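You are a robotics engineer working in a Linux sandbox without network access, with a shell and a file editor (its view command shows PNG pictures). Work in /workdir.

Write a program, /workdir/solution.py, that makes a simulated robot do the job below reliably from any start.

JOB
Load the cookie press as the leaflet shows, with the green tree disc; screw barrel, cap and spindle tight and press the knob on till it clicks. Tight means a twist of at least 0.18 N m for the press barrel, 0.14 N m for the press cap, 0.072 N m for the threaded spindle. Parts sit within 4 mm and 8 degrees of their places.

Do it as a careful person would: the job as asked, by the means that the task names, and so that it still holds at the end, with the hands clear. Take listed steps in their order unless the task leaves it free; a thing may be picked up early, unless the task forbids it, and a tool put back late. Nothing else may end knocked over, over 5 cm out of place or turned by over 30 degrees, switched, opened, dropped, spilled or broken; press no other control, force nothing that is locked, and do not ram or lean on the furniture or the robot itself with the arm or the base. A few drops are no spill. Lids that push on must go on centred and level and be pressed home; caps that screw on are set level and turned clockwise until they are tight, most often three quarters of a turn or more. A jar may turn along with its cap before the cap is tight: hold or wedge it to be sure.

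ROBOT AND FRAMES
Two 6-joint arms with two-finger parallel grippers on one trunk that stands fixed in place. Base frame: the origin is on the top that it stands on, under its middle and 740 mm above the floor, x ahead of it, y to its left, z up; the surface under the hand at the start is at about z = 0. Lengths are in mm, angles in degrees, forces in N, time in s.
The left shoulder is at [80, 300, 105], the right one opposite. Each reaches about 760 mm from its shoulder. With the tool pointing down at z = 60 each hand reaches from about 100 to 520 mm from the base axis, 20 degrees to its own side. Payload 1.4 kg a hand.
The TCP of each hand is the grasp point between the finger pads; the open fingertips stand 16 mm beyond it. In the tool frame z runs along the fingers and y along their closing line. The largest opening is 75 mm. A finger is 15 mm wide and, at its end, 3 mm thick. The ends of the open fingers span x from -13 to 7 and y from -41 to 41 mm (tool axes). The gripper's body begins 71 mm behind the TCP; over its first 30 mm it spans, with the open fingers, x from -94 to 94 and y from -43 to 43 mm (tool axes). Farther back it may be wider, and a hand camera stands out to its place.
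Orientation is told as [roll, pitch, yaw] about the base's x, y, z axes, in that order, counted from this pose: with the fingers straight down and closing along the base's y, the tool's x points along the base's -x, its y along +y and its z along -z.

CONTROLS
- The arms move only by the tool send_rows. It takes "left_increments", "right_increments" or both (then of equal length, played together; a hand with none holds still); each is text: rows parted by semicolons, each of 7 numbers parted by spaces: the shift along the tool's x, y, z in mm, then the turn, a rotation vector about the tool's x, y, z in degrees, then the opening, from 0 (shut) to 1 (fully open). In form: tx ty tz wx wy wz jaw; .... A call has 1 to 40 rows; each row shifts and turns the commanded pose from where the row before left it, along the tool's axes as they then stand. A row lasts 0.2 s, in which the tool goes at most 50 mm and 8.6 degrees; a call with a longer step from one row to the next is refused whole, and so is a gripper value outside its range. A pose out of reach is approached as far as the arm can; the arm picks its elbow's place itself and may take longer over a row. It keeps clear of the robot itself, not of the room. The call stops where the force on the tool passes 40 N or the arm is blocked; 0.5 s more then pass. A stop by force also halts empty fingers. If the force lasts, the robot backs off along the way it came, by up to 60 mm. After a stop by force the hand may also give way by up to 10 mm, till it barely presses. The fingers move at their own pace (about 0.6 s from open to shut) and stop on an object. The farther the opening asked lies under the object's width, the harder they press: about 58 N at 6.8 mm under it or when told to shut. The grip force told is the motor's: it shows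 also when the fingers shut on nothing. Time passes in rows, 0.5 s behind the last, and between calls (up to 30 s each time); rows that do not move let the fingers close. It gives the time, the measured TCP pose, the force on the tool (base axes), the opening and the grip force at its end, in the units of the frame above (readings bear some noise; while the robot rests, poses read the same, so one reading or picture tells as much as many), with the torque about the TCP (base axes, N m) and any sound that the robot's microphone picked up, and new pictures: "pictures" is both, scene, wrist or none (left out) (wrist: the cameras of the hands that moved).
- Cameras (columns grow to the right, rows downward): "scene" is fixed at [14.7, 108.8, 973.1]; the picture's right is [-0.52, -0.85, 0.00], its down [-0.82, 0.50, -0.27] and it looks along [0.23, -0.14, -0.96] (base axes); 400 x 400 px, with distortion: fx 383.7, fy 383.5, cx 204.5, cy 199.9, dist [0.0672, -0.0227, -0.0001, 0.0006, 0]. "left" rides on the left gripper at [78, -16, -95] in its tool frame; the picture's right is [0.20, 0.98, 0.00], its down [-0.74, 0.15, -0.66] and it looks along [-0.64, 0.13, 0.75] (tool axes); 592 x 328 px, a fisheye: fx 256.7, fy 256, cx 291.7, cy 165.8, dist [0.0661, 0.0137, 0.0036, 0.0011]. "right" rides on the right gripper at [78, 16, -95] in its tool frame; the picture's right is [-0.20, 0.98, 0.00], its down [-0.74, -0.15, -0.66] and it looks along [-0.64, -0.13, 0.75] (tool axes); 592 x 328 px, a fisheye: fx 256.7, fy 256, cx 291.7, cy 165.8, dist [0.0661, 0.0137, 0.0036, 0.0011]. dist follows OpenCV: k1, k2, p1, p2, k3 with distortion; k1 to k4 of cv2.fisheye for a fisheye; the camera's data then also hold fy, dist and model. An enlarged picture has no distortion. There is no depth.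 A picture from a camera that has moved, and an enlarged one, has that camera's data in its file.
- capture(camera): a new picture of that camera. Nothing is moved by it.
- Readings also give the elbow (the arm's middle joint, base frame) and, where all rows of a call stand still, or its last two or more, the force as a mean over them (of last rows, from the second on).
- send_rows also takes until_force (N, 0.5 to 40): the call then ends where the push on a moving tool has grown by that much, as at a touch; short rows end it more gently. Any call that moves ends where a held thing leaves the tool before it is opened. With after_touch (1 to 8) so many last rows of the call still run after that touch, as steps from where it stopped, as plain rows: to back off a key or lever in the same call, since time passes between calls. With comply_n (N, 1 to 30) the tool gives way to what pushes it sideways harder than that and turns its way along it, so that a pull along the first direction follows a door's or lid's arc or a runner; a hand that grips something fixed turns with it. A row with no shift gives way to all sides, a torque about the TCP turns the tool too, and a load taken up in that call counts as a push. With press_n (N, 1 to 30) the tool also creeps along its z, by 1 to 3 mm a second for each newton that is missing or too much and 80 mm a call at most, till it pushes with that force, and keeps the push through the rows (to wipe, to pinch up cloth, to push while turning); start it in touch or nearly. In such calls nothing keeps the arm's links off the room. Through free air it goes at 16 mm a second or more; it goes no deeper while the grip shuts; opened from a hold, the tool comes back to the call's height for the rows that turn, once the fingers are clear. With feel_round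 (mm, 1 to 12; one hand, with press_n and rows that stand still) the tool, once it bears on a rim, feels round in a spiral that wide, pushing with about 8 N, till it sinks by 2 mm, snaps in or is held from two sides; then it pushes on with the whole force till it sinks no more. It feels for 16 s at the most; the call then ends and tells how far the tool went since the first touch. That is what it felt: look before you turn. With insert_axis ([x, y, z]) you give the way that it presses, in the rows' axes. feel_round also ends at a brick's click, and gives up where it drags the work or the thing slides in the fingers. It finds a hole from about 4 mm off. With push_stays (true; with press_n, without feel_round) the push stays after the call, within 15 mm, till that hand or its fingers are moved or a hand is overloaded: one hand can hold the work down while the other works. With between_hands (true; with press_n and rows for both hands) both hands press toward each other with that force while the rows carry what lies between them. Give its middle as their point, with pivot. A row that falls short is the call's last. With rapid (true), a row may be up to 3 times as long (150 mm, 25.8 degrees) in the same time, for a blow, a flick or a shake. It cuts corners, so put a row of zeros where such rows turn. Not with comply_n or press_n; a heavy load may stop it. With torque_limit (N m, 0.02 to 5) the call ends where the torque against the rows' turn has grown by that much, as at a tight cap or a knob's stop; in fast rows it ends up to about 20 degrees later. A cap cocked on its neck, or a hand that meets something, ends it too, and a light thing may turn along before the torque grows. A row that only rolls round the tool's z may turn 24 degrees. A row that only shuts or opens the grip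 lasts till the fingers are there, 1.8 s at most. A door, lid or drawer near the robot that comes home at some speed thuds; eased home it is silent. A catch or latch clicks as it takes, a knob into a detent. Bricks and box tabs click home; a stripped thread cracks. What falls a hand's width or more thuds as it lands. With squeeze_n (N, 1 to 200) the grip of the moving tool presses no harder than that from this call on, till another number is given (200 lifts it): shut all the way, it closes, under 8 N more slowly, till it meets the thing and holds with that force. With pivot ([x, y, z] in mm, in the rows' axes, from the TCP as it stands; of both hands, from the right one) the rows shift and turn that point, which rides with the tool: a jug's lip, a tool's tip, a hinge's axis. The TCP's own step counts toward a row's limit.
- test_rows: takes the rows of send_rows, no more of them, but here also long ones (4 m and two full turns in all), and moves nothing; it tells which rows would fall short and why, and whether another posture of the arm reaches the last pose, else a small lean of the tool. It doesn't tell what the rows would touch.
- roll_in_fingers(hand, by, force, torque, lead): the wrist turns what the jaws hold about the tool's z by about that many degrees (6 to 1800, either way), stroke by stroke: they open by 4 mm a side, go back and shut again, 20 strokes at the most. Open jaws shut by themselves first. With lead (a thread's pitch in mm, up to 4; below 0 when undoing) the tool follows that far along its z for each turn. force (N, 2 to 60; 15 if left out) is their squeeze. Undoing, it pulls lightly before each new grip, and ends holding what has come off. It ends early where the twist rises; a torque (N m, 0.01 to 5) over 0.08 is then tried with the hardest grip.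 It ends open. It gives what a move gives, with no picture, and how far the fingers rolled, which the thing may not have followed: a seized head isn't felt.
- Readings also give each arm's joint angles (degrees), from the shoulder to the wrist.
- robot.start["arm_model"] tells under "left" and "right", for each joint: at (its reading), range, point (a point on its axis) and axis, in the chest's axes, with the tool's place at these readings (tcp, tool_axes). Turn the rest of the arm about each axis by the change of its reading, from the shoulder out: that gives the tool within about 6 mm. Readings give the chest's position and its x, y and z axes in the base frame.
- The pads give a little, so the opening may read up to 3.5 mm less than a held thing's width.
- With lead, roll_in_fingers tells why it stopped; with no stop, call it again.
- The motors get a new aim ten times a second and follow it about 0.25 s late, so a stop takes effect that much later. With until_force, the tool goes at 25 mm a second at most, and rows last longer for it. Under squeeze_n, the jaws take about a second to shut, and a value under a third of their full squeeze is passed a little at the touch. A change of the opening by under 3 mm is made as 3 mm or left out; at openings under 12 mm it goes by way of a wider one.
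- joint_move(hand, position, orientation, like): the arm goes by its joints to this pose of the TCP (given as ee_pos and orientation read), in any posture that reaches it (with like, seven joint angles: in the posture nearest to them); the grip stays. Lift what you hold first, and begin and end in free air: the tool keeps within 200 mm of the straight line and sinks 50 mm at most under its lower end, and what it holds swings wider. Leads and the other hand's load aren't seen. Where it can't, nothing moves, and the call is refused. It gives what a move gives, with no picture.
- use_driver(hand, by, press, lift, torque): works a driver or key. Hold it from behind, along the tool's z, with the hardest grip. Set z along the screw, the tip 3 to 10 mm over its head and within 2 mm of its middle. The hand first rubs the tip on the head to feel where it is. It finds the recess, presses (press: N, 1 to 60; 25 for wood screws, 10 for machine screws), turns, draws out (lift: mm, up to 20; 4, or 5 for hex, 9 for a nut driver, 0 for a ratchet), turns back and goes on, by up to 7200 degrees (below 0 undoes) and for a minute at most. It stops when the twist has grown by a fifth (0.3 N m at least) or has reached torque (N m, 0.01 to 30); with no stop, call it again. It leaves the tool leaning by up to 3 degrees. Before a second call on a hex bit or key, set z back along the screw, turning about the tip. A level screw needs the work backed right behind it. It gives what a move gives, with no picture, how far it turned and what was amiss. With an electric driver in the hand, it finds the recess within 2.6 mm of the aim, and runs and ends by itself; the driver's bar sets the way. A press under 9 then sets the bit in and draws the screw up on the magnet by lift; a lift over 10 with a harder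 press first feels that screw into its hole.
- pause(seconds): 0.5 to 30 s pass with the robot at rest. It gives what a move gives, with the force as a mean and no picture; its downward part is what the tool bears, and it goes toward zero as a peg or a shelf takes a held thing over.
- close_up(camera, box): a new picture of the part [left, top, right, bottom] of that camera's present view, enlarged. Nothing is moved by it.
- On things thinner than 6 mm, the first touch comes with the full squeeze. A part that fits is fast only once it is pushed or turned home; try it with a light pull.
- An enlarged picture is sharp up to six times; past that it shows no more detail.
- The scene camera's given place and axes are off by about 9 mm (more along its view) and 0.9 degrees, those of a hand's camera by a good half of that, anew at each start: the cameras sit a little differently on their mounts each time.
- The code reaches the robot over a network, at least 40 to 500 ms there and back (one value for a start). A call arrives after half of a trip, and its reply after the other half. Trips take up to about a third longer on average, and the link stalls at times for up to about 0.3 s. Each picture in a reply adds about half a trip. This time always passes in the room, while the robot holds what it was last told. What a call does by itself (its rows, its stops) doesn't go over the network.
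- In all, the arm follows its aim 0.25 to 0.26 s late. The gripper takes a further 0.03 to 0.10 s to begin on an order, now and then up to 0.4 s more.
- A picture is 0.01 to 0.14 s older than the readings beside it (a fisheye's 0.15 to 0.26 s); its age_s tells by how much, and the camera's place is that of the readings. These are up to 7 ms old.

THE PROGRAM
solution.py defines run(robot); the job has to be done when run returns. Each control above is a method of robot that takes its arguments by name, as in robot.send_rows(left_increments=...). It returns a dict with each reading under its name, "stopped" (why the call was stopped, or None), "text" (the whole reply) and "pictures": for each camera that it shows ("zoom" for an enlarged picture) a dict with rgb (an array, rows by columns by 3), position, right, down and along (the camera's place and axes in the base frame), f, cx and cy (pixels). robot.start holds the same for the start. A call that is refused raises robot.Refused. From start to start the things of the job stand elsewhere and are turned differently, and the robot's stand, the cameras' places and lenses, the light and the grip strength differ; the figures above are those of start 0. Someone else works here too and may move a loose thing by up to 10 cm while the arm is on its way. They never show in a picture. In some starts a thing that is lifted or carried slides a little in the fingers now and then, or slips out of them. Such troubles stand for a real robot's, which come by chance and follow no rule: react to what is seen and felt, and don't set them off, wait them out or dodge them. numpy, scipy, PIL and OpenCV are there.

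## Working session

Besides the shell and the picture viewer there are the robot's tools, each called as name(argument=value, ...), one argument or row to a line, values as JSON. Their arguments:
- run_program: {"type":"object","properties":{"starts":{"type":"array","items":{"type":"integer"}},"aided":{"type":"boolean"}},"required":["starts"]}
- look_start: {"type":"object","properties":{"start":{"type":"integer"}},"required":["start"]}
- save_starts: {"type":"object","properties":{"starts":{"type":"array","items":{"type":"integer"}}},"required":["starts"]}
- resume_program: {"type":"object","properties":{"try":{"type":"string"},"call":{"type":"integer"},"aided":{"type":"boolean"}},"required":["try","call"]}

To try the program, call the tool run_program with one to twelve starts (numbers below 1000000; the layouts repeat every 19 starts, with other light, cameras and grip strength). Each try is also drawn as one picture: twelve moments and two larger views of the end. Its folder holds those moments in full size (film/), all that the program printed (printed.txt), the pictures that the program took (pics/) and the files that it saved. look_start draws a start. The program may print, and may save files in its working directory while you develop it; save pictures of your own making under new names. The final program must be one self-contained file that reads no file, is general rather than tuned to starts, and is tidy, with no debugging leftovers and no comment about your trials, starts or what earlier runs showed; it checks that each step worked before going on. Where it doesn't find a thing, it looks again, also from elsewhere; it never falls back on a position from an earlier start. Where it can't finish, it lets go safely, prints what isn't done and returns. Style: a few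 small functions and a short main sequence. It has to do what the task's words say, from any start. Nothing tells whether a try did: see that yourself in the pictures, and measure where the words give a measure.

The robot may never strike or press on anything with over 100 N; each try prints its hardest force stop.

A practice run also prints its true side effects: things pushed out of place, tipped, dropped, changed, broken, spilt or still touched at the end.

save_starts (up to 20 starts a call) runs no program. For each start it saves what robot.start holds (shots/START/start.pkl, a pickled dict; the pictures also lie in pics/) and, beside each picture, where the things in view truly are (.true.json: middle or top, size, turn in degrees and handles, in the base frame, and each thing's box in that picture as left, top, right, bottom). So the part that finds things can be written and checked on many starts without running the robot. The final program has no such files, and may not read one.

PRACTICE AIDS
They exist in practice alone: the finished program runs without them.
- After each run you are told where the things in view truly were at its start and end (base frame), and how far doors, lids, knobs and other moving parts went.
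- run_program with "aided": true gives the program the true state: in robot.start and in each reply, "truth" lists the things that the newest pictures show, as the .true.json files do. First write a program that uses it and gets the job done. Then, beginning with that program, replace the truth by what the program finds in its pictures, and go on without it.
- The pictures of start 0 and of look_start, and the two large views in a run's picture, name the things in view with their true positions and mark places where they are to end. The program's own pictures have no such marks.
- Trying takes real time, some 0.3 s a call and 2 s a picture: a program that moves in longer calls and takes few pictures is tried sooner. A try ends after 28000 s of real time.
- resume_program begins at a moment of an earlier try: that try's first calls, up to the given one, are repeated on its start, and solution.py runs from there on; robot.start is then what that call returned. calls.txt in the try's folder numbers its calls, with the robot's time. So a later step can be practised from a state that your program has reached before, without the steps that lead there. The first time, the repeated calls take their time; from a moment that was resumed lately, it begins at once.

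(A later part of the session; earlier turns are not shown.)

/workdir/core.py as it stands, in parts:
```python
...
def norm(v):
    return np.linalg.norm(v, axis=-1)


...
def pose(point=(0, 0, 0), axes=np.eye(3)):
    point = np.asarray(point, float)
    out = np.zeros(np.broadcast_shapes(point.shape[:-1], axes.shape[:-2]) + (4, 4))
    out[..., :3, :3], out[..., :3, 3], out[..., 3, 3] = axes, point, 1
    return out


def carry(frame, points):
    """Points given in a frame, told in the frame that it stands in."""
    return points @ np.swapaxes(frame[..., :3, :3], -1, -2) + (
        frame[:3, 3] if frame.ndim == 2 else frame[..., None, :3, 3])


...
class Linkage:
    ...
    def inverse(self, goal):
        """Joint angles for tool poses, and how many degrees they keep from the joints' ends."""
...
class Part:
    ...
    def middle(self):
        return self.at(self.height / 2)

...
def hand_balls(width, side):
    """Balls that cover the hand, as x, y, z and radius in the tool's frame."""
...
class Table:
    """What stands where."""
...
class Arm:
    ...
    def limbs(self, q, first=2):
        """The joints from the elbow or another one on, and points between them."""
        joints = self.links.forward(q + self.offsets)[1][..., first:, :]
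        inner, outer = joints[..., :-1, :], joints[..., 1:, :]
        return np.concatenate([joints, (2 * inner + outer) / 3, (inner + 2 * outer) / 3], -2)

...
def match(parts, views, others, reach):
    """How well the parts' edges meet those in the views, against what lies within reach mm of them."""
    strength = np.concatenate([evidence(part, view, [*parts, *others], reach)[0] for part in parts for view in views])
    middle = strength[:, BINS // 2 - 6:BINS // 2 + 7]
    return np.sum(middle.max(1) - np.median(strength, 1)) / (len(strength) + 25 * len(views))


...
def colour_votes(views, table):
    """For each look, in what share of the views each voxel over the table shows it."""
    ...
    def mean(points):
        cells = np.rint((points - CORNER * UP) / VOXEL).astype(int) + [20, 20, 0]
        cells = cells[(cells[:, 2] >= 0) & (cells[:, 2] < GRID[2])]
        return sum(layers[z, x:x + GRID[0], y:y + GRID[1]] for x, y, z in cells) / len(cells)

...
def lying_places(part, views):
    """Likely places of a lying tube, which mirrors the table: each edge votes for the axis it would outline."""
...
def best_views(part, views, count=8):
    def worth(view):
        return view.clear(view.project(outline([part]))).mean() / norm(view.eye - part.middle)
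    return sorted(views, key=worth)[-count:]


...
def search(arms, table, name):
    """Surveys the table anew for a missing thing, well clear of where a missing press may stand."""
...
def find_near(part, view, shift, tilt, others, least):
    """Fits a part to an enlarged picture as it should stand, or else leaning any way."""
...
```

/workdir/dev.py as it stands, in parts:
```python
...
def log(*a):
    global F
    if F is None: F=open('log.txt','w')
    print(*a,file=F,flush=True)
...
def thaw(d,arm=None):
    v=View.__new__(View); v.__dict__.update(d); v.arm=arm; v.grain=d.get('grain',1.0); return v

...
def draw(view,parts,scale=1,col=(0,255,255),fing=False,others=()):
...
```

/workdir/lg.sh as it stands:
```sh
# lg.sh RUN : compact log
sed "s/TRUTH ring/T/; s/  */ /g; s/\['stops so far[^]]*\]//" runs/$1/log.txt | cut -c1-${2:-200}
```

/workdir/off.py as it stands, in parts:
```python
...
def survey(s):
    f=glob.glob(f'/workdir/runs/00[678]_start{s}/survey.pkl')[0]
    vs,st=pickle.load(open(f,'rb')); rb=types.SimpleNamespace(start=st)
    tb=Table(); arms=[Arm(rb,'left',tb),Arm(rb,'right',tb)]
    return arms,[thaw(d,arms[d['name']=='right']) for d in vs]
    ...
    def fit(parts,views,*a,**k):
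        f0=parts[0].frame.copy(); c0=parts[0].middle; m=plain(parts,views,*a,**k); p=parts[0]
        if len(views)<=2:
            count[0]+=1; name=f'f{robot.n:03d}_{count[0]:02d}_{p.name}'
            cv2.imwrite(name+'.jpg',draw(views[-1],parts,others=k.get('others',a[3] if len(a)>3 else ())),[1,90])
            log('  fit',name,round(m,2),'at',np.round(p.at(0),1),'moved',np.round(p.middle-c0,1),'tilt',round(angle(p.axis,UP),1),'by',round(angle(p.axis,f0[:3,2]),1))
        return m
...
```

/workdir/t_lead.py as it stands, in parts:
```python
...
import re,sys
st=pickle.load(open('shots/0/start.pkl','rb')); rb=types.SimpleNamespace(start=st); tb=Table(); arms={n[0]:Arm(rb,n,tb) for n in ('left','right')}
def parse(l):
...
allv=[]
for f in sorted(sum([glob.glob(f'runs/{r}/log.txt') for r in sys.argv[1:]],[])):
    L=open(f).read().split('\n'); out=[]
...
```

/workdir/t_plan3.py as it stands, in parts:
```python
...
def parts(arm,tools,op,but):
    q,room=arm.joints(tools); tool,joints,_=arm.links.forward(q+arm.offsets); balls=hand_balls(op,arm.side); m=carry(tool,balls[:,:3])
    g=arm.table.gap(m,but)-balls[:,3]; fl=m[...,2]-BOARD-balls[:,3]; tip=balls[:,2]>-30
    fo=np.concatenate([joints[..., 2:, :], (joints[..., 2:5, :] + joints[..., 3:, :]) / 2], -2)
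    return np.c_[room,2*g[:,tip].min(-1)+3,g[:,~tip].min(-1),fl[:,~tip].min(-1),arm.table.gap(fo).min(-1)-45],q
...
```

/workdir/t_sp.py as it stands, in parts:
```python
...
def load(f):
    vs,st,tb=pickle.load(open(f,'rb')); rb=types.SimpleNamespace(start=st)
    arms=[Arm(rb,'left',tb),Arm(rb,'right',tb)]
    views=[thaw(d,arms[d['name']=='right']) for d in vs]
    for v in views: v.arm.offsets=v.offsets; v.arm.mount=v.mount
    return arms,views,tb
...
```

```bash
cd /workdir; sh lg.sh 044_start76 200 | grep -v "^ #" | sed -n '/DISC/,/DOUGH/p' | grep -v "<< find [cksp]\|register\|astray\|FAILED\|<< find dough" | cut -c1-170 | head -90
```

```text
>> assemble 39 DISC cpu 64
<< stance left score 13.3 pitch 12 aside False
 fit f042_003_disc find_near [0.37, 0.3] at [196.4 182.3 20.2] moved [ 1.4 2. -2. ] tilt 15.9 by 3.8 | T [187. 185. 23.] t0 y-93
<< stance right score 8.5 pitch 20 aside False
 fit f047_004_disc find_near [0.51, 0.52] at [197. 185.1 21.2] moved [0.9 2.7 1. ] tilt 3.5 by 12.4 | T [187. 185. 23.] t0 y-93
<< stance left score 10.4 pitch 12 aside False
!! disc: the disc is not where it should be
>> withdraw 50 left
>> withdraw 51 right
>> search 51 disc
<< find disc 0.18
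<< find barrel 0.10
<< chart ring [191. -50. 11.] t0 disc [194. 181. 24.] t4 cross disc [190. 120. 24.] t2 star disc [199. 242. 24.] t2 knob [ 141. -251. 19.] t18 cap [ 304. -172. 19.] t1 do
<< stance left score 12.9 pitch 12 aside False
 fit f090_012_disc find_near [0.33, 0.2] at [196.1 180.2 22.4] moved [ 2.1 -1.2 -0.2] tilt 4.0 by 0.4 | T [187. 185. 23.] t0 y-93
 fit f097_013_disc measure_load [0.61, 0.6] at [197. 179.9 71.4] moved [-0.2 -0.9 -1. ] tilt 1.7 by 2.4 | T [187. 185. 73.] t0 y-93
<< take left w 45.7 | T [187. 185. 73.] t0 y-93
>> put_in 97 disc left
<< vantages right score 9.5
<< watcher right dist 265 slant 68 ease 19 side 61
 fit f100_014_ring find_press [0.55, 0.55] at [192.9 -51.7 1.2] moved [ 1.9 -1.7 1.3] tilt 0.7 by 0.7 | T [188. -46. 11.] t0 y-93
 fit f101_016_disc measure_load [0.54, 0.54] at [192.5 -49. 44.4] moved [ 0. 0. -0.] tilt 0.8 by 0.8 | T [-1. 3. 45.] t2 y-63
 fit f101_018_ring find_press [0.46, 0.46] at [192.8 -51.5 1.2] moved [-0.1 0.1 1.1] tilt 0.6 by 0.6 | T [188. -46. 11.] t0 y-93
<< look (True, True) est [-0.5 2.4 43.2] drift [ 3.3 -2. -1.1] | T [-1. 3. 45.] t2 y-63
 fit f107_020_disc measure_load [0.51, 0.51] at [194.4 -49.8 34.4] moved [-0.3 0.2 0.3] tilt 0.3 by 0.2 | T [ 0. 1. 35.] t1 y-63
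 fit f107_022_ring find_press [0.5, 0.5] at [193.5 -51.1 1.2] moved [0.6 0.3 0.9] tilt 0.6 by 0.6 | T [188. -46. 11.] t0 y-93
<< look (True, True) est [ 0.6 1.3 33.1] drift [ 3.7 -2.7 -0.6] | T [ 0. 1. 35.] t1 y-63
 fit f113_024_disc measure_load [0.53, 0.53] at [193.1 -49.4 34.2] moved [ 0.3 -0.2 -0.2] tilt 0.7 by 0.2 | T [-1. 2. 34.] t0 y-63
 fit f113_026_ring find_press [0.48, 0.48] at [193.5 -51.1 1.2] moved [-0.2 0. 0.7] tilt 0.6 by 0.6 | T [188. -46. 11.] t0 y-93
<< look (True, True) est [-0.6 1.7 33. ] drift [ 3.8 -1.8 -0.9] | T [-1. 2. 34.] t0 y-63
 fit f119_028_disc measure_load [0.51, 0.52] at [193.1 -49.1 37.9] moved [-0.2 0.2 0.2] tilt 1.1 by 0.1 | T [-1. 2. 38.] t0 y-63
 fit f119_030_ring find_press [0.47, 0.47] at [193.4 -51.1 1.2] moved [-0.1 -0.1 0.6] tilt 0.5 by 0.5 | T [188. -46. 11.] t0 y-93
<< look (True, True) est [-0.6 2. 36.6] drift [ 3.6 -2. -0.8] | T [-1. 2. 38.] t0 y-63
 fit f125_032_disc measure_load [0.5, 0.49] at [193.4 -48.1 39.5] moved [ 0.1 -0.1 -0.1] tilt 1.4 by 0.2 | T [-1. 3. 40.] t1 y-63
 fit f125_034_ring find_press [0.46, 0.46] at [193.3 -51. 1.2] moved [-0.2 0. 0.4] tilt 0.6 by 0.6 | T [188. -46. 11.] t0 y-93
<< look (True, True) est [-0.1 2.9 38.3] drift [ 3.4 -2.2 -0.8] | T [-1. 3. 40.] t1 y-63
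 fit f131_036_disc measure_load [0.5, 0.5] at [193.1 -49. 42.1] moved [ 0.2 -0.2 -0.3] tilt 1.9 by 0.2 | T [-1. 3. 42.] t2 y-63
 fit f131_038_ring find_press [0.44, 0.44] at [192.6 -51.4 1.4] moved [-0.8 -0.4 0.5] tilt 0.6 by 0.6 | T [188. -46. 11.] t0 y-93
<< look (True, True) est [ 0.2 2.4 40.8] drift [ 2.9 -2.3 -0.6] | T [-1. 3. 42.] t2 y-63
 fit f137_040_disc measure_load [0.55, 0.54] at [192.2 -49. 45.2] moved [-0.2 0.2 0.3] tilt 2.7 by 0.2 | T [-2. 2. 46.] t2 y-63
 fit f137_042_ring find_press [0.45, 0.45] at [192.6 -51.1 1.3] moved [-0.2 0.3 0.3] tilt 0.6 by 0.6 | T [188. -46. 11.] t0 y-93
<< look (True, True) est [-0.6 2.1 43.9] drift [ 2.6 -2.5 -0.6] | T [-2. 2. 46.] t2 y-63
** MOVED disc 139 [186.0, -44.0, 45.0] [187.0, -45.0, 11.0] 0
<< vantages left score 17.9
 fit f144_043_ring find_press [0.44, 0.45] at [190.7 -50.8 2.1] moved [-2. 0.4 1. ] tilt 0.5 by 0.5 | T [188. -46. 11.] t0 y-93
<< colour_shows True
<< assemble | T [-1. 1. 11.] t0 y-63
>> assemble 144 BARREL cpu 131
<< vantages right score 10.6
<< vantages left score 8.8
 fit f150_048_barrel find_near [0.32, 0.22] at [202.8 279.7 2.2] moved [-1.1 3.2 -2.7] tilt 70.0 by 3.2 | T [382. 75. 24.] t90 y2
<< rim_edge 21.8 0.27
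<< rim_edge 21 0.32
<< tell_ends axis [ 0.11 0.93 -0.34] | T [382. 75. 24.] t90 y2
<< stance none score 0 pitch - aside False
<< stance left score 16.0 pitch -100 aside True
!! barrel: the barrel is not where it should be
>> withdraw 154 left
>> withdraw 155 right
>> search 155 barrel
<< find barrel 0.10
<< chart ring [191. -51. 13.] t0 disc [191. -51. 13.] t0 cross disc [190. 120. 23.] t1 star disc [198. 243. 24.] t1 knob [ 141. -251. 19.] t20 cap [ 304. -172. 19.] t2 do
<< vantages right score 13.3
<< vantages left score -6.6
!! barrel: the barrel is not where it should be
>> withdraw 196 left
>> withdraw 196 right
>> search 197 barrel
<< find barrel 0.21
<< chart ring [191. -51. 13.] t0 disc [191. -51. 13.] t0 cross disc [190. 119. 23.] t2 star disc [198. 243. 23.] t1 knob [ 140. -252. 19.] t18 cap [ 303. -173. 19.] t2 do
<< vantages right score 12.8
<< vantages left score 9.5
 fit f234_063_barrel find_near [0.35, 0.39] at [388. 120.1 23.2] moved [1.7 0.8 6.3] tilt 90.6 by 2.4 | T [382. 75. 24.] t90 y2
<< rim_edge 21.8 0.41
<< rim_edge 21 0.27
<< tell_ends axis [ 0.01 -1. -0.01] | T [382. 75. 24.] t90 y2
<< stance left score 1.7 pitch 63 aside False
<< stance left score 5.1 pitch 80 aside True
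 fit f238_064_barrel find_near [0.36, 0.37] at [384.7 120.5 27.9] moved [-1.9 0.4 3.3] tilt 92.1 by 2.1 | T [382. 75. 24.] t90 y2
 fit f245_065_barrel measure_load [0.39, 0.4] at [389.7 119.5 73.5] moved [ 4. 0.4 -3.8] tilt 91.5 by 0.4 | T [384. 75. 72.] t89 y2
<< take left w 46.3 | T [384. 75. 72.] t89 y2
>> lay_aside 245 barrel
<< stance right score 14.5 pitch -55 aside False
<< stance right score 14.5 pitch -55 aside False
<< stance none score 0 pitch - aside False
<< stance none score 0 pitch - aside False
<< stance left score 3.2 pitch 70 aside False
<< stance left score 12.4 pitch 70 aside False
<< stance left score 15.5 pitch 63 aside False
** MOVED barrel 247 [273.0, -5.0, 66.0] [274.0, -5.0, 33.0] 86
```

```bash
cd /workdir; sh lg.sh 044_start76 260 | grep "^ #" | awk '{n=substr($1,2)+0} n>=98 && n<=141' | cut -c1-200; cat tmp/look1.txt
```

```text
 #98 318.0 l n11 [193.6, -33.5, 60.2] [-0.9, -10.8, -57.1] F [-2.04, 5.11, -1.15] [0.06, 0.11, -0.05] w 45.7 22.2 
 #99 326.5 r n29 [205.2, -177.7, 103.6] [-2.5, -40.7, 99.9] F [1.19, -0.5, 1.59] [-0.1, 0.06, -0.07] w 75.0 0.0 
 #102 331.2 l n5 [196.2, -34.9, 50.2] [-1.9, -10.8, -57.2] F [-1.38, 1.52, 1.74] [0.11, -0.02, 0.05] w 45.8 23.0 
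 #103 332.0 l n26 [196.3, -34.9, 50.2] [-1.9, -10.8, -57.2] F [-1.5, 1.2, 1.5] [0.07, -0.01, 0.04] w 45.8 23.2 ['left hand out of reach, approached as far as the arm can: row 1 (row 1: the arm would m
 #104 332.8 l n26 [196.3, -34.9, 50.1] [-1.9, -10.8, -57.2] F [-1.5, 2.2, 0.8] [0.1, 0.01, 0.07] w 45.8 22.9 ['left hand out of reach, approached as far as the arm can: row 1 (row 1: the arm would mee
 #105 333.5 l n4 [196.3, -34.9, 50.1] [-1.9, -10.8, -57.2] F [-1.1, 1.9, 1.9] [0.09, 0.02, 0.06] w 45.8 23.0 ['left hand out of reach, approached as far as the arm can: row 1 (row 1: the arm would mee
 #108 337.0 l n3 [196.1, -36.9, 52.4] [-2.7, -11.0, -56.9] F [-2.85, 4.64, -2.34] [-0.03, -0.09, 0.02] w 45.8 23.6 
 #109 337.8 l n26 [194.1, -34.7, 50.0] [-2.5, -10.5, -56.9] F [1.4, -1.5, 1.1] [-0.04, 0.02, 0.0] w 45.8 22.9 ['left hand out of reach, approached as far as the arm can: row 1 (row 1: the arm would me
 #110 338.6 l n26 [194.6, -34.6, 49.9] [-2.5, -10.4, -56.9] F [-2.6, 4.8, -1.5] [-0.04, 0.03, -0.05] w 45.8 23.1 ['left hand out of reach, approached as far as the arm can: row 1 (row 1: the arm would
 #111 339.4 l n4 [194.6, -34.6, 49.9] [-2.5, -10.4, -56.9] F [-1.0, 4.5, -0.9] [-0.05, 0.02, -0.08] w 45.8 23.1 ['left hand out of reach, approached as far as the arm can: row 1 (row 1: the arm would 
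 #114 343.1 l n3 [195.2, -34.7, 53.8] [-2.4, -10.1, -56.9] F [-2.74, 6.44, -1.7] [-0.08, -0.02, 0.04] w 45.8 22.8 
 #115 343.8 l n26 [194.8, -34.6, 53.6] [-2.4, -10.1, -56.9] F [-2.1, 3.9, -1.0] [-0.05, 0.03, -0.01] w 45.8 22.8 ['left hand out of reach, approached as far as the arm can: row 1 (row 1: the arm would
 #116 344.6 l n26 [194.8, -34.6, 53.6] [-2.4, -10.1, -56.9] F [-2.0, 4.8, 0.0] [-0.06, 0.04, 0.0] w 45.8 22.9 ['left hand out of reach, approached as far as the arm can: row 1 (row 1: the arm would me
 #117 345.4 l n4 [194.8, -34.6, 53.6] [-2.4, -10.1, -56.9] F [-2.3, 5.5, -0.3] [-0.07, -0.01, -0.02] w 45.8 23.0 ['left hand out of reach, approached as far as the arm can: row 1 (row 1: the arm would
 #120 349.1 l n3 [194.7, -33.6, 55.5] [-2.0, -9.5, -57.1] F [-1.86, 5.08, -2.07] [-0.09, 0.01, 0.0] w 45.8 23.0 
 #121 349.9 l n26 [194.5, -33.8, 55.4] [-2.0, -9.5, -57.1] F [-2.4, 3.6, 0.2] [-0.07, 0.05, -0.04] w 45.8 23.4 ['left hand out of reach, approached as far as the arm can: row 1 (row 1: the arm would m
 #122 350.6 l n26 [194.9, -33.5, 55.4] [-2.0, -9.5, -57.0] F [-0.4, 0.7, 1.1] [-0.04, 0.05, -0.01] w 45.8 23.1 ['left hand out of reach, approached as far as the arm can: row 1 (row 1: the arm would m
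 #123 351.4 l n4 [194.9, -33.5, 55.3] [-2.0, -9.5, -57.0] F [0.0, 1.3, 0.6] [-0.03, 0.03, 0.0] w 45.8 23.2 ['left hand out of reach, approached as far as the arm can: row 1 (row 1: the arm would meet 
 #126 355.1 l n3 [194.5, -34.1, 58.2] [-1.9, -8.8, -57.1] F [-3.12, 7.44, -1.83] [-0.05, -0.03, 0.0] w 45.8 22.8 
 #127 355.9 l n26 [194.5, -34.0, 58.2] [-1.9, -8.8, -57.1] F [-2.6, 6.4, -1.3] [-0.06, 0.0, -0.03] w 45.8 23.1 ['left hand out of reach, approached as far as the arm can: row 1 (row 1: the arm would m
 #128 356.7 l n26 [194.5, -34.1, 58.2] [-1.9, -8.8, -57.1] F [-2.7, 5.5, -1.0] [-0.05, -0.03, -0.01] w 45.8 23.1 ['left hand out of reach, approached as far as the arm can: row 1 (row 1: the arm would
 #129 357.5 l n4 [194.5, -34.1, 58.2] [-1.9, -8.8, -57.1] F [-3.1, 6.0, -1.8] [-0.04, 0.0, 0.02] w 45.8 23.3 ['left hand out of reach, approached as far as the arm can: row 1 (row 1: the arm would mee
 #132 361.6 l n3 [194.1, -35.0, 61.9] [-2.0, -8.3, -56.8] F [-2.19, 6.97, -1.8] [-0.03, -0.09, -0.02] w 45.8 23.3 
 #133 362.3 l n26 [193.8, -35.1, 62.0] [-2.2, -8.3, -56.7] F [1.4, -2.5, 2.0] [0.02, -0.07, -0.05] w 45.8 23.4 ['left hand out of reach, approached as far as the arm can: row 1 (row 1: the arm would m
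 #134 363.1 l n26 [193.7, -35.0, 62.0] [-2.2, -8.3, -56.7] F [0.8, -2.5, 1.0] [0.03, -0.06, -0.03] w 45.8 23.4 ['left hand out of reach, approached as far as the arm can: row 1 (row 1: the arm would m
 #135 364.5 l n4 [193.9, -34.9, 61.7] [-2.2, -8.2, -56.7] F [-0.01, 0.26, 1.51] [0.02, -0.1, -0.02] w 45.8 23.0 
 #138 373.9 r n29 [203.7, -446.3, 284.2] [0.2, -36.1, -47.2] F [-0.87, 1.51, -3.92] [0.05, 0.06, 0.09] w 75.0 0.1 
 #139 375.5 l n4 [193.6, -35.4, 61.8] [-2.2, -8.1, -56.5] F [-2.44, 6.16, -1.36] [-0.06, -0.05, -0.06] w 58.8 0.0 
 #140 377.3 l n6 [191.6, -29.3, 92.8] [-2.1, -7.9, -56.5] F [0.04, -0.37, -3.55] [-0.04, -0.05, -0.04] w 58.8 0.1 
 #141 382.1 l n18 [201.5, -25.8, 86.0] [5.4, 9.9, 27.5] F [-4.83, 6.0, -2.02] [-0.01, -0.1, -0.06] w 74.8 0.0 
```

```bash
cd /workdir; grep "^ #103\|^ #109" runs/044_start76/log.txt | cut -c120-700; echo; grep -l "out of reach" runs/0[34]*/log.txt | while read f; do echo $f $(grep -c "out of reach" $f) $(grep -o "out of reach[^)]*)" $f | sed 's/row [0-9]*//g; s/[0-9.]\+/N/g' | sort | uniq -c | sort -rn | head -2 | cut -c1-200); done
```

```text
 hand out of reach, approached as far as the arm can: row 1 (row 1: the arm would meet the other arm; short by 6.0 mm and 2.0 degrees)']
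hand out of reach, approached as far as the arm can: row 1 (row 1: the arm would meet the other arm; short by 4.0 mm and 1.0 degrees)']

runs/035_start71/log.txt 50 45 out of reach, approached as far as the arm can: (: joint N at its end (N is at the shoulder) 3 out of reach, approached as far as the arm can: (: the arm would meet the robot's body; short by N mm and N degrees)
runs/044_start76/log.txt 17 17 out of reach, approached as far as the arm can: (: the arm would meet the other arm; short by N mm and N degrees)
```

```bash
cd /workdir; grep -n "out of reach" runs/044_start76/calls.txt | head -3 | cut -c1-600; grep -n "def send_rows" -A25 dev.py | head -50; grep -rh "out of reach" runs/*/printed.txt | cut -c1-400 | sort | uniq -c | sort -rn | head -5
```

```text
      6 while withdrawing: the left arm was stopped (out of reach)
      3 disc: the left arm was stopped (out of reach)
      2 while withdrawing: the right arm was stopped (out of reach)
      2 knob: the left arm was stopped (out of reach)
      2 dough: the left arm was stopped (out of reach)
```

```bash
cd /workdir; sed -n 1,60p dev.py | cut -c1-220; grep -c . runs/044_start76/calls.txt; sed -n 100,106p runs/044_start76/calls.txt | cut -c1-400
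```

```text
"""dev harness: logs every call to log.txt and keeps replies in log.pkl"""
import sys; sys.path.insert(0,'/workdir')
import pickle, time, traceback, numpy as np
import core
from core import *
np.set_printoptions(precision=2,suppress=True,linewidth=220)
F=None
def log(*a):
    global F
    if F is None: F=open('log.txt','w')
    print(*a,file=F,flush=True)
def extra(r): return [l for l in r['text'].split('\n') if not l.startswith(('left_','right_','chest','clock')) and 'allow a turn' not in l and 'times; it has' not in l]
def short(n): return n.replace('press ','').replace('chilled ','').replace('threaded ','').replace('nose ','').replace(' log','').replace('tree ','')
def truth(r): return {short(t['name']):t for t in r.get('truth',[])}
class Spy:
    def __init__(s,robot): s.robot=robot; s.start=robot.start; s.Refused=robot.Refused; s.n=0; s.clock=0; s.truth=truth(robot.start)
    def __getattr__(s,name):
        def call(**kw):
            r=getattr(s.robot,name)(**kw); s.n+=1; s.clock=r.get('clock',s.clock); new=truth(r)
            for k,t in new.items():
                if k in s.truth and t['centre'][2]<70 and s.truth[k]['centre'][2]<70 and norm(np.subtract(t['centre'],s.truth[k]['centre']))>20: log('** MOVED',k,s.n,s.truth[k]['centre'],t['centre'],t['tilt'])
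            s.truth.update(new)
            h=[k[:-11] for k in kw if k.endswith('_increments')] or ([kw['hand']] if 'hand' in kw else [])
            o={k:v for k,v in kw.items() if not k.endswith('_increments') and k!='pictures'}
            if h:
                h=h[0]; n=kw.get(h+'_increments','').count(';')+1
                log(f' #{s.n} {s.clock} {h[0]} n{n}',o or '',r[h+'_ee_pos'],r[h+'_orientation'],'F',r.get(h+'_mean force',r[h+'_force']),r[h+'_moment'],'w',r[h+'_grip_width'],r[h+'_finger_force'],r['stopped'] or '',extra
            return r
        return call
def freeze(v):
    d={k:x for k,x in v.__dict__.items() if k not in ('tones','fingers','hues')}; a=d.pop('arm'); d['name']=a.name; d['offsets']=a.offsets; d['mount']=a.mount; return d
def thaw(d,arm=None):
    v=View.__new__(View); v.__dict__.update(d); v.arm=arm; v.grain=d.get('grain',1.0); return v

def true_part(T,name,yawsign=1):
    t=T[name]; p=Part(name); c=np.array(t['centre'],float); ax=UP
    p.frame=standing(c-ax*p.height/2,ax); return p
def draw(view,parts,scale=1,col=(0,255,255),fing=False,others=()):
    im=cv2.resize(view.rgb[...,::-1].copy(),None,fx=scale,fy=scale,interpolation=cv2.INTER_CUBIC)
    if fing:
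        m=cv2.resize(view.fingers.astype(np.uint8),None,fx=scale,fy=scale); cv2.drawContours(im,cv2.findContours(m,cv2.RETR_LIST,cv2.CHAIN_APPROX_NONE)[0],-1,(255,0,255),1)
    for p in parts:
        P,_=p.edges(view.eye,2.0); px=view.project(P); ok=view.clear(px)
        for b in [*parts,*others]: ok&=~b.hides(P,view.eye)
        for u in (px[ok]+0.5)*scale-0.5: cv2.circle(im,tuple(int(v) for v in u*8),6,col,-1,cv2.LINE_AA,3)
    return im
901
100 326.6 s close_up
101 327.3 s close_up
102 331.2 s send_rows
103 332.0 s send_rows
104 332.8 s send_rows
105 333.5 s send_rows
106 333.6 s close_up
```

```bash
cd /workdir; cat > t_meet.py <<'E'
from off import *
import re
st=pickle.load(open('shots/0/start.pkl','rb')); rb=types.SimpleNamespace(start=st); tb=Table(); arms={n[0]:Arm(rb,n,tb) for n in ('left','right')}
def parse(l):
    m=re.match(r' #(\d+) \S+ ([lr]) n(\d+) (\{[^}]*\} )?\[([^\]]*)\] \[([^\]]*)\] F .* w (\S+)',re.sub(' +',' ',l))
    if not m: return None
    f=lambda s:np.array(s.split(','),float)
    return m.group(2),int(m.group(1)),pose(f(m.group(5)),Rotation.from_euler('xyz',f(m.group(6)),degrees=True).as_matrix()@HANGING),float(m.group(7))
def balls(a,T,w):
    q=a.links.inverse(T)[0]; b=hand_balls(w,a.side); L=a.limbs(q,1)
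    return np.r_[np.c_[carry(T,b[:,:3]),b[:,3]],np.pad(L,((0,0),(0,1)),constant_values=LIMB)],np.r_[b[:,:3],np.arange(len(L))[:,None]*np.ones(3)+1000]
out=[]
for f in sorted(sum([glob.glob(f'runs/{r}/log.txt') for r in sys.argv[1:]],[])):
    P={}; best=None
    for l in open(f):
        if l.startswith('>> assemble') and best: out.append(best); best=None
        if l.startswith('<< watcher'): best=(999,)
        p=parse(l)
        if not p: continue
        P[p[0]]=p
        if len(P)==2 and best and norm(P['l'][2][:3,3]-P['r'][2][:3,3])<260 and ' n26' not in l:
            (A,a),(B,b)=(balls(arms[k],P[k][2],P[k][3]) for k in 'lr'); D=cdist(A[:,:3],B[:,:3])-A[:,3:]-B[:,3]; i,j=np.unravel_index(D.argmin(),D.shape)
            if D.min()<best[0]: best=(round(D.min()),f[5:16],p[1],a[i],b[j],round(norm(P['l'][2][:3,3]-P['r'][2][:3,3])),'MEET' if 'other arm' in l else '')
for o in sorted(out,key=lambda o:o[0])[:14]: print(*o)
print(len(out))
E
OMP_NUM_THREADS=1 python t_meet.py '044_*' '033_*'; cat tmp/look1.txt
```

```text
17 044_start68 316 [-67.36 -49.94 -57.  ] [-79.  36. -87.] 123 
23 044_start66 270 [-79. -36. -87.] [-67.36  50.09 -57.  ] 139 
23 044_start75 327 [-79. -36. -87.] [-67.36  50.19 -57.  ] 106 
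24 044_start68 356 [-67.36 -49.94 -57.  ] [-79.  36. -87.] 126 
25 033_start62 571 [-67.36 -50.09 -57.  ] [-79.  36. -87.] 124 
26 044_start75 54 [1003. 1003. 1003.] [-79. -12. -87.] 125 
26 044_start76 132 [1003. 1003. 1003.] [-79. -36. -87.] 149 
27 033_start48 320 [-67.36 -50.09 -57.  ] [-55.  36. -87.] 132 
27 033_start56 52 [1003. 1003. 1003.] [-79. -12. -87.] 129 
27 044_start68 123 [  86.  -16. -106.] [-72.17 -50.5  -66.  ] 84 
28 033_start58 207 [-67.36 -50.19 -57.  ] [-55.  36. -87.] 138 
29 033_start57 135 [  5.35 -24.75  14.  ] [-7.77 40.21  3.  ] 63 
30 033_start47 275 [-79. -36. -87.] [-67.36  50.14 -57.  ] 142 
31 033_start51 75 [  2.32 -28.03 -12.  ] [  0.39 -39.15  14.  ] 74 
112
```

```bash
cd /workdir; sh lg.sh 044_start76 420 | grep -v "^ #" | head -14; ls runs/044_start76/survey*; cat > t_sv.py <<'E'
from off import *
f=sys.argv[1]; vs,st,tb=pickle.load(open(f,'rb')); views=[thaw(d) for d in vs]
ims=[]
for v in views:
    v.fingers=np.zeros(v.rgb.shape[:2],bool)
    ims.append(draw(v,[tb.parts[n] for n in sys.argv[2].split(',')]))
while len(ims)%4: ims.append(ims[0]*0)
im=np.vstack([np.hstack(ims[i:i+4]) for i in range(0,len(ims),4)]); cv2.imwrite('/workdir/tmp/m.png',cv2.resize(im,None,fx=0.8,fy=0.8,interpolation=cv2.INTER_AREA))
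E
python t_sv.py runs/044_start76/survey39.pkl barrel,disc
```

```text
<< find disc 0.20
<< find cross disc 0.15
<< find star disc 0.21
<< find knob 0.13
<< find cap 0.27
<< find ring 0.21
<< find dough 0.35
<< find barrel 0.14
<< find piston 0.24
<< find spindle 0.31
<< chart disc [195. 180. 23.] t1 cross disc [190. 119. 23.] t2 star disc [200. 242. 22.] t1 knob [ 143. -250. 17.] t21 cap [ 304. -173. 19.] t1 ring [191. -50. 11.] t0 dough [284. 189. 45.] t1 barrel [198. 227. 23.] t88 piston [ 203. -172. 19.] t2 spindle [ 290. -255. 59.] t1
>> assemble 39 DISC cpu 64
<< stance left score 13.3 pitch 12 aside False
 fit f042_001_disc find_near FAILED [0.03, 0.03] at [194.7 180.4 22.2] moved [0. 0. 0.] tilt 0.7 by 0.0 | T [187. 185. 23.] t0 y-93
runs/044_start76/survey193.pkl
runs/044_start76/survey232.pkl
runs/044_start76/survey39.pkl
runs/044_start76/survey468.pkl
runs/044_start76/survey88.pkl
```

View /workdir/tmp/m.png

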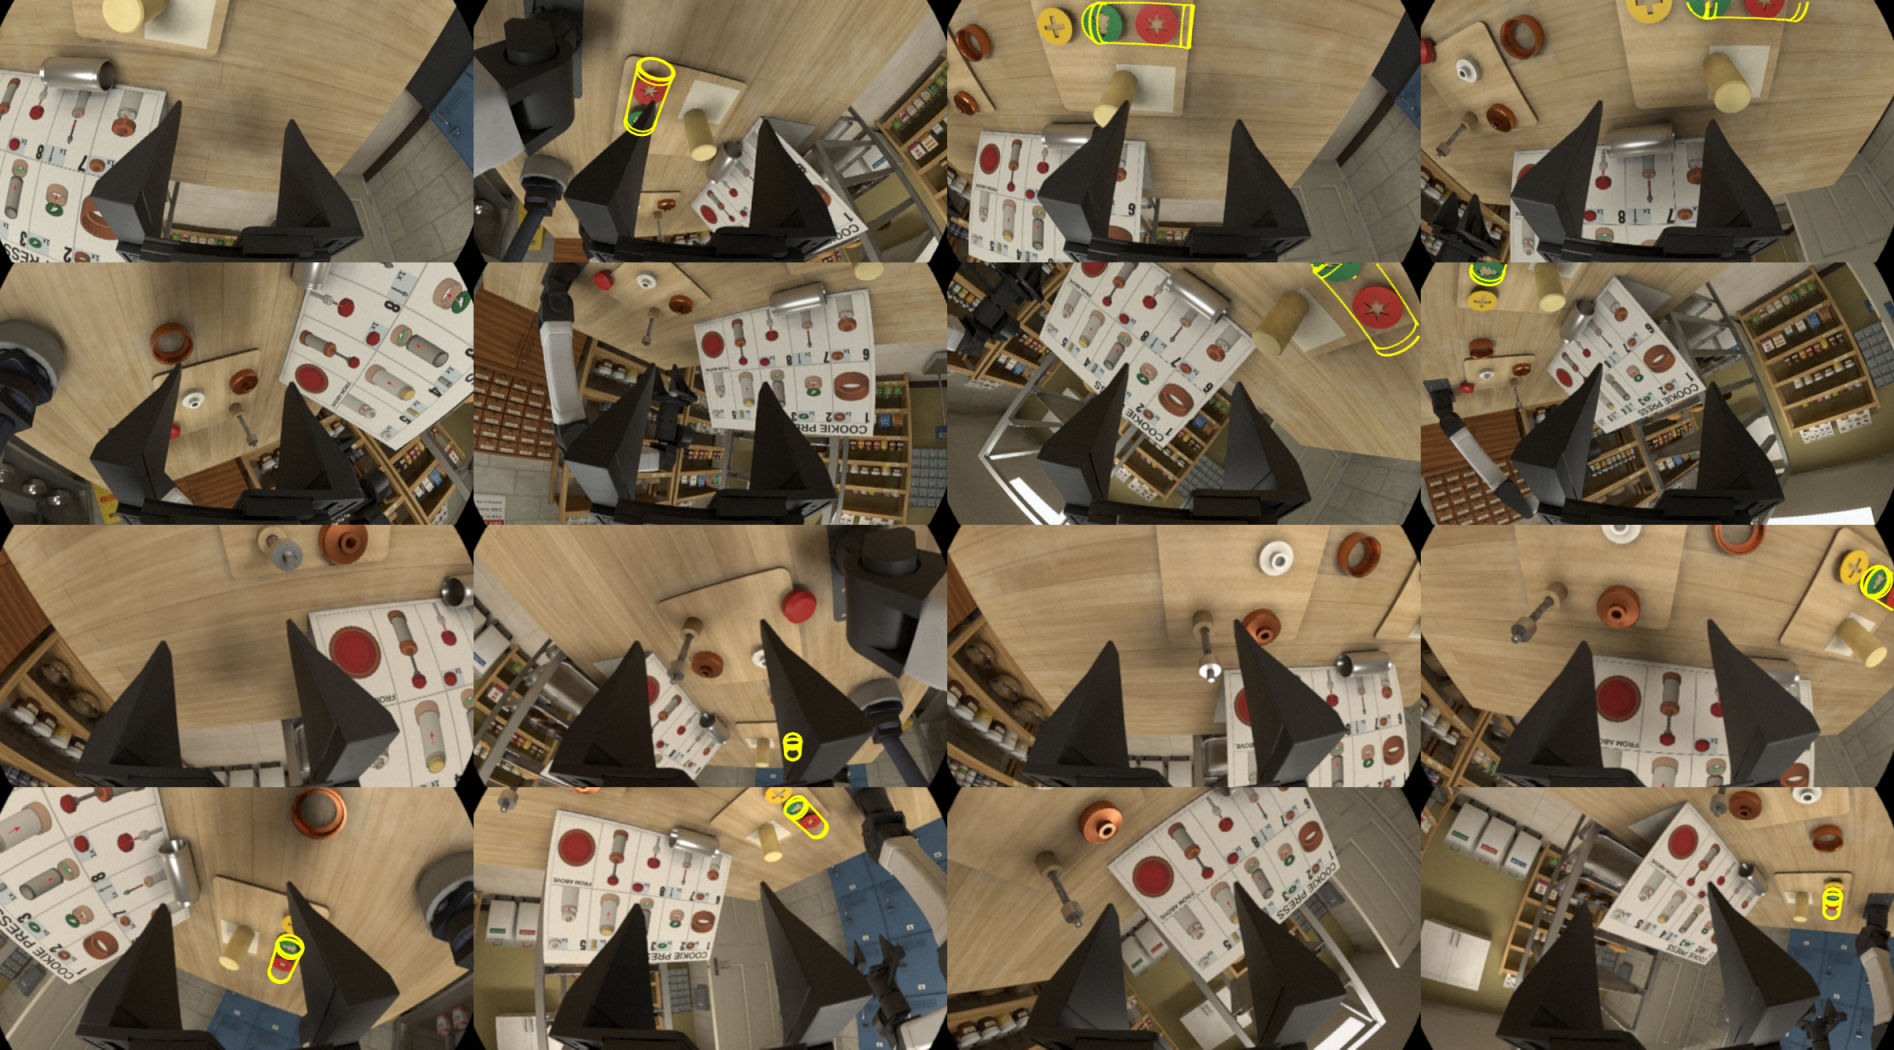

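```bash
cd /workdir; cat tmp/look1.txt; cat > t_bar.py <<'E'
from off import *
def load(f):
    vs,st,tb=pickle.load(open(f,'rb')); rb=types.SimpleNamespace(start=st); arms=[Arm(rb,'left',tb),Arm(rb,'right',tb)]
    views=[thaw(d,arms[d['name']=='right']) for d in vs]
    return tb,views
if __name__=='__main__':
  for f in sys.argv[1:]:
    tb,views=load(f); part=tb.parts.pop('barrel'); 
    for n in ('piston','spindle'): tb.parts.pop(n)
    places=sorted(lying_places(part,views),key=lambda p:-p[0]); seen=[]
    for k,(s,fr) in enumerate(places[:150]):
        part.frame=fr
        if any(norm(m-part.middle)<25 and abs(a@part.axis)>0.8 for m,a in seen): continue
        seen.append((part.middle,part.axis)); m0=part.middle; g=tb.gap(part.middle[None],tb.stands)[0]
        if len(seen)>16: break
        near=best_views(part,views); fit([part],near,(2.5,2.5,10),(3,3,0),part.centre,rounds=(1,0.5)); fit([part],near,2,(8,8,0),part.centre,rounds=(1,0.5,0.25))
        print(k,round(s,1),np.round(m0),'gap',round(g),'->',np.round(part.middle),np.round(part.axis,2),round(match([part],near,[],6),2),'gap',np.round(tb.gap(part.at(np.linspace(10,95,5)[:,None]),tb.stands)))
E
OMP_NUM_THREADS=1 python t_bar.py runs/044_start76/survey39.pkl runs/044_start76/survey88.pkl
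```

```text
0 10.8 [360. 212.  31.] gap 61 -> [357. 217.  34.] [-0.    1.    0.03] 0.09 gap [56. 54. 59. 69. 70.]
1 10.2 [528.  28.  31.] gap 10 -> [527.  26.  32.] [-0.97  0.21 -0.08] 0.09 gap [ 43.  26.   9.  -8. -25.]
2 9.7 [196. 196.  23.] gap -1 -> [194. 173.  21.] [0.09 1.   0.02] 0.13 gap [2. 6. 1. 0. 3.]
3 9.4 [432.   8.  23.] gap -13 -> [440.   5.  22.] [-0.95  0.31 -0.07] 0.1 gap [-26. -37. -20.  -4.  13.]
5 9.1 [ 352. -164.   23.] gap 23 -> [ 352. -164.   23.] [-0.06  1.    0.02] 0.1 gap [34. 25. 23. 30. 43.]
6 8.8 [364. 176.  31.] gap 56 -> [359. 181.  29.] [-0.03  0.99  0.11] 0.09 gap [53. 56. 57. 57. 63.]
7 8.8 [508.  80.  31.] gap -9 -> [509.  82.  31.] [-0.99  0.14 -0.06] 0.08 gap [ 27.   9.  -8. -26. -37.]
9 8.7 [ 196. -320.   23.] gap 67 -> [ 195. -327.   24.] [ 0.02  1.   -0.01] 0.09 gap [70. 70. 70. 57. 44.]
10 8.7 [ 192. -360.   31.] gap 70 -> [ 193. -353.   34.] [ 0.03  0.99 -0.12] 0.12 gap [70. 70. 70. 70. 60.]
12 8.5 [268. -44.  31.] gap 52 -> [269. -44.  38.] [-0.99  0.06 -0.11] 0.13 gap [70. 70. 54. 33. 15.]
15 7.8 [460.  20.  23.] gap -36 -> [465.  23.  21.] [ 0.86  0.51 -0.02] 0.1 gap [-10. -26. -39. -23.  -8.]
16 7.7 [ 532. -100.   31.] gap 18 -> [ 542. -102.   32.] [ 0.99  0.02 -0.14] 0.06 gap [-13.   7.  26.  46.  65.]
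17 7.7 [ 348. -132.   31.] gap 41 -> [ 346. -125.   30.] [-0.09  1.    0.02] 0.09 gap [25. 30. 43. 59. 64.]
19 7.5 [360. -60.  23.] gap 46 -> [355. -65.  16.] [ 0.05  1.   -0.03] 0.08 gap [48. 47. 47. 46. 46.]
20 7.5 [ 432. -100.   31.] gap -13 -> [445. -90.  35.] [ 0.77  0.64 -0.06] 0.1 gap [  7.  -7. -21. -35. -31.]
21 7.3 [444. -88.  31.] gap -22 -> [449. -92.  27.] [-0.9   0.44 -0.01] 0.1 gap [-18. -35. -29. -12.   4.]
0 13.5 [132. 188.  23.] gap 40 -> [134. 184.  25.] [0.08 1.   0.02] 0.1 gap [40. 42. 37. 40. 40.]
1 11.0 [ 352. -212.   23.] gap 36 -> [ 356. -219.   27.] [-0.01  1.   -0.08] 0.09 gap [61. 50. 46. 33. 26.]
2 10.8 [352. 100.  23.] gap 59 -> [351.  72.  25.] [ 0.06  1.   -0.01] 0.09 gap [60. 60. 59. 59. 59.]
3 10.2 [276. 220.  23.] gap 12 -> [276. 223.  25.] [ 0.06  1.   -0.06] 0.12 gap [-7. -5. 15. 36. 57.]
4 10.0 [132. 152.  31.] gap 45 -> [131. 145.  29.] [0.07 1.   0.03] 0.1 gap [40. 37. 41. 40. 37.]
5 9.9 [364. 204.  23.] gap 53 -> [360. 176.  22.] [0.05 1.   0.03] 0.08 gap [54. 54. 55. 55. 55.]
6 9.9 [132. 236.  23.] gap 38 -> [133. 238.  22.] [ 0.06  1.   -0.01] 0.09 gap [43. 48. 37. 26. 18.]
7 8.6 [436. -88.  23.] gap -20 -> [445. -96.  24.] [-0.83  0.56 -0.04] 0.1 gap [-23. -38. -27. -12.   3.]
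8 8.5 [236. -16.  31.] gap 31 -> [213. -19.  31.] [ 0.99  0.11 -0.06] 0.11 gap [13. 10. 14. 29. 48.]
9 8.5 [436. -60.  23.] gap -19 -> [445. -55.  25.] [ 0.82  0.57 -0.01] 0.1 gap [  3. -11. -26. -40. -25.]
11 8.2 [ 308. -120.   23.] gap 26 -> [ 304. -123.   23.] [1.   0.07 0.04] 0.1 gap [35. 25. 23. 30. 43.]
13 8.0 [360. -52.  23.] gap 47 -> [360. -49.  21.] [-0.03  1.    0.07] 0.09 gap [42. 44. 46. 48. 50.]
14 8.0 [272. 256.  31.] gap 48 -> [274. 260.  33.] [-0.    1.    0.07] 0.11 gap [10. 30. 51. 63. 70.]
15 7.9 [ 124. -200.   23.] gap 34 -> [ 125. -197.   25.] [-0.02  1.   -0.03] 0.11 gap [ 1. 17. 37. 58. 70.]
16 7.9 [440. 132.  31.] gap -11 -> [456. 122.  28.] [-0.84  0.54 -0.09] 0.1 gap [-24. -39. -27. -12.   3.]
17 7.7 [248.  68.  31.] gap 56 -> [263.  71.  33.] [-1.    0.02 -0.05] 0.11 gap [70. 70. 66. 49. 35.]
```

```bash
cd /workdir; cat > t_bar2.py <<'E'
from t_bar import *
import re,multiprocessing as mp
def one(f):
    run=os.path.dirname(f); n=int(re.findall(r'survey(\d+)',f)[0]); tb,views=load(f)
    if any(p.name=='barrel' for p in tb.press): return None
    # truth: the first logged truth of the barrel after this survey
    T=None; after=False
    for l in open(run+'/log.txt'):
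        if l.startswith(f' #{n} ') or l.startswith(f' #{n-1} '): after=True
        m=re.search(r'barrel find_near.*\| T \[([^\]]*)\] t(\d+) y(-?\d+)',l)
        if after and m: T=np.array(m.group(1).split(),float); break
    if T is None: return None
    part=tb.parts.pop('barrel'); was=part.middle
    for k in ('piston','spindle'): tb.parts.pop(k)
    places=sorted(FN(part,views),key=lambda p:-p[0]); seen=[]
    for s,fr in places:
        part.frame=fr
        if tb.gap(part.at(np.linspace(10,95,5)[:,None]),tb.stands).min()<8 or any(norm(m-part.middle)<25 and abs(a@part.axis)>0.8 for m,a,_ in seen): continue
        seen.append((part.middle,part.axis,s))
        if norm(part.middle-T)<28: return f'{run[5:]}/{n}: rank {len(seen)} {s:.1f}/{seen[0][2]:.1f} err {norm(was-T):.0f}'
    return f'{run[5:]}/{n}: NONE'
if __name__=='__main__':
    import variants2; FN=getattr(variants2,sys.argv[1])
    fs=sorted(sum([glob.glob(f'runs/{r}/survey*.pkl') for r in sys.argv[2:]],[]))
    print(*[r for r in mp.Pool(1).map(one,fs,1) if r],sep='\n')
E
cat > variants2.py <<'E'
from off import *
old=lying_places
E
time OMP_NUM_THREADS=1 python t_bar2.py old '044_*' '033_*'; cat tmp/look1.txt
```

```text
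033_start47/37: rank 1 20.0/20.0 err 9
033_start48/110: rank 10 7.1/10.6 err 124
033_start48/152: rank 3 9.8/12.5 err 11
033_start48/38: rank 2 9.8/16.9 err 124
033_start50/37: rank 3 10.0/12.2 err 5
033_start51/36: rank 1 18.8/18.8 err 6
033_start53/36: rank 1 19.3/19.3 err 11
033_start55/39: rank 1 16.6/16.6 err 19
033_start56/37: rank 1 19.7/19.7 err 11
033_start57/40: rank 4 8.6/9.4 err 9
033_start58/39: rank 1 12.7/12.7 err 10
033_start60/41: rank 1 17.2/17.2 err 11
033_start62/144: rank 1 19.5/19.5 err 9
033_start62/187: rank 1 17.7/17.7 err 10
033_start62/38: rank 1 25.7/25.7 err 11
033_start63/106: rank 1 22.7/22.7 err 6
033_start63/38: rank 1 17.0/17.0 err 20
044_start66/37: rank 1 20.0/20.0 err 10
044_start68/41: rank 2 12.2/13.1 err 13
044_start69/36: rank 1 11.7/11.7 err 5
044_start70/36: rank 1 24.4/24.4 err 6
044_start71/138: rank 1 21.5/21.5 err 15
044_start71/36: rank 1 17.9/17.9 err 16
044_start75/180: rank 24 3.7/9.4 err 3
044_start75/36: rank 1 19.3/19.3 err 10
044_start76/193: rank 19 6.7/15.8 err 283
044_start76/232: rank 4 9.5/12.2 err 12
044_start76/39: rank 23 5.6/10.8 err 239
044_start76/88: rank 27 5.5/13.5 err 239
044_start79/37: rank 1 16.4/16.4 err 12
real	1m0.399s
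user	0m35.689s
sys	0m1.356s
```

```bash
cd /workdir; cat > t_bar3.py <<'E'
from t_bar import *
import re,multiprocessing as mp
LOOKS['steel']=[(-0.3,0,-0.1),(0.6,0.06,0.12)]
def one(f):
    run=os.path.dirname(f); n=int(re.findall(r'survey(\d+)',f)[0]); tb,views=load(f)
    T=None; after=False
    for l in open(run+'/log.txt'):
        if l.startswith(f' #{n} ') or l.startswith(f' #{n-1} '): after=True
        m=re.search(r'barrel find_near.*\| T \[([^\]]*)\] t(\d+) y(-?\d+)',l)
        if after and m: T=np.array(m.group(1).split(),float); break
    if T is None or norm(T[:2])<50: return None
    part=tb.parts.pop('barrel')
    for k in ('piston','spindle'): tb.parts.pop(k)
    votes=colour_votes(views,tb); out=[]
    for s,fr in lying_places(part,views):
        part.frame=fr; P=part.at(np.linspace(10,95,9)[:,None]); cells=np.clip(np.rint((P-CORNER)/VOXEL).astype(int),0,np.array(GRID)-1)
        out.append((s,*part.middle,*part.axis,tb.gap(P,tb.stands).min(),*[votes[k][tuple((cells+[0,0,dz]).T)].mean() for k in ('grey','steel') for dz in (0,3)],norm(part.middle-T)))
    return f'{run[5:]}/{n}',np.array(out)
fs=sorted(sum([glob.glob(f'runs/{r}/survey*.pkl') for r in sys.argv[1:]],[]))
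pickle.dump([r for r in mp.Pool(1).map(one,fs,1) if r],open('tmp/bar3.pkl','wb'))
E
cat > t_bar4.py <<'E'
from off import *
R=pickle.load(open('tmp/bar3.pkl','rb'))
def rank(A,s):
    seen=[]
    for k in np.argsort(-s):
        a=A[k]
        if a[7]<8 or any(norm(m[1:4]-a[1:4])<25 and abs(m[4:7]@a[4:7])>0.8 for m in seen): continue
        seen.append(a)
        if a[12]<28: return len(seen),s[k]/s[(A[:,7]>=8)&(A[:,12]>60)].max()
    return 99,0
for name,f in dict(old=lambda A:A[:,0],g0=lambda A:A[:,0]*(0.05+A[:,8]),g3=lambda A:A[:,0]*(0.05+A[:,9]),s0=lambda A:A[:,0]*(0.05+A[:,10]),s3=lambda A:A[:,0]*(0.05+A[:,11]),s02=lambda A:A[:,0]*(0.2+A[:,10]),g02=lambda A:A[:,0]*(0.15+A[:,8])).items():
    r=[rank(A,f(A)) for _,A in R]; print(name,*[a for a,b in r],'| ratios',np.round(np.sort([b for a,b in r])[:8],1))
E
time OMP_NUM_THREADS=1 python t_bar3.py '044_*' '033_*'; python t_bar4.py; cat tmp/look1.txt
```

```text
old 1 10 3 2 3 1 1 1 1 4 1 1 1 1 1 1 1 1 2 1 1 1 1 24 1 19 4 23 27 1 | ratios [0.4 0.4 0.5 0.5 0.6 0.7 0.8 0.8]
g0 1 1 1 1 2 1 1 1 1 1 1 1 1 1 1 1 1 1 1 1 1 1 1 2 1 1 1 2 1 1 | ratios [1.6 1.6 1.7 1.7 1.8 2.  2.1 2.1]
g3 1 1 1 1 1 1 1 1 1 2 1 1 1 1 1 1 1 1 1 1 1 1 1 2 1 3 1 1 3 1 | ratios [0.7 0.9 1.1 1.2 1.3 1.8 1.8 1.9]
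s0 1 1 1 1 2 1 1 1 1 1 1 1 1 1 1 1 1 1 1 1 1 1 1 2 1 1 1 2 3 1 | ratios [1.  1.4 1.4 1.4 1.5 1.5 1.6 1.7]
s3 1 1 1 1 1 1 1 1 1 3 1 1 1 1 1 1 1 1 1 1 1 1 1 2 1 3 1 3 4 1 | ratios [0.7 0.7 0.9 0.9 1.3 1.7 1.8 1.8]
s02 1 1 1 1 2 1 1 1 1 1 1 1 1 1 1 1 1 1 1 1 1 1 1 2 1 1 1 2 3 1 | ratios [0.9 1.1 1.2 1.2 1.2 1.2 1.2 1.5]
g02 1 1 1 1 2 1 1 1 1 1 1 1 1 1 1 1 1 1 1 1 1 1 1 2 1 1 1 2 1 1 | ratios [1.4 1.5 1.5 1.6 1.6 1.6 1.7 1.7]
disc 41 fail 0 lat mean 0.68 p90 1.14 max 1.38 scatter 0.40 z -0.17 sd 0.32 scatter 0.24 worst 66f049:0.9 75f049:0.9 69f046:0.8 68f053:0.7 76f131:0.7 76f100:0.7
barrel 113 fail 3 lat mean 1.85 p90 2.48 max 9.82 scatter 2.05 z -0.66 sd 1.17 scatter 1.10 worst 75f214:7.6 75f201:7.5 75f220:7.1 75f208:7.0 75f117:5.8 75f099:5.6
dough 52 fail 8 lat mean 2.49 p90 3.67 max 22.91 scatter 3.22 z -0.89 sd 1.78 scatter 1.17 worst 79f195:21.3 79f220:4.1 79f214:3.4 79f208:3.1 69f178:2.8 79f232:2.5
piston 34 fail 0 lat mean 1.17 p90 1.99 max 3.78 scatter 0.62 z -1.08 sd 0.61 scatter 0.34 worst 79f286:1.4 69f222:1.4 71f328:1.3 71f325:0.9 76f485:0.9 79f283:0.8
cap 45 fail 0 lat mean 2.34 p90 4.37 max 6.86 scatter 1.31 z -2.45 sd 2.48 scatter 2.31 worst 71f431:5.4 71f436:3.3 69f260:2.9 71f434:2.5 71f442:2.1 71f397:2.1
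knob 37 fail 1 lat mean 1.05 p90 1.58 max 4.20 scatter 0.97 z -0.03 sd 0.37 scatter 0.30 worst 76f863:5.1 76f885:1.3 70f661:1.1 76f882:0.7 79f662:0.7 69f586:0.7
real	5m56.458s
user	3m38.891s
sys	0m8.468s
```

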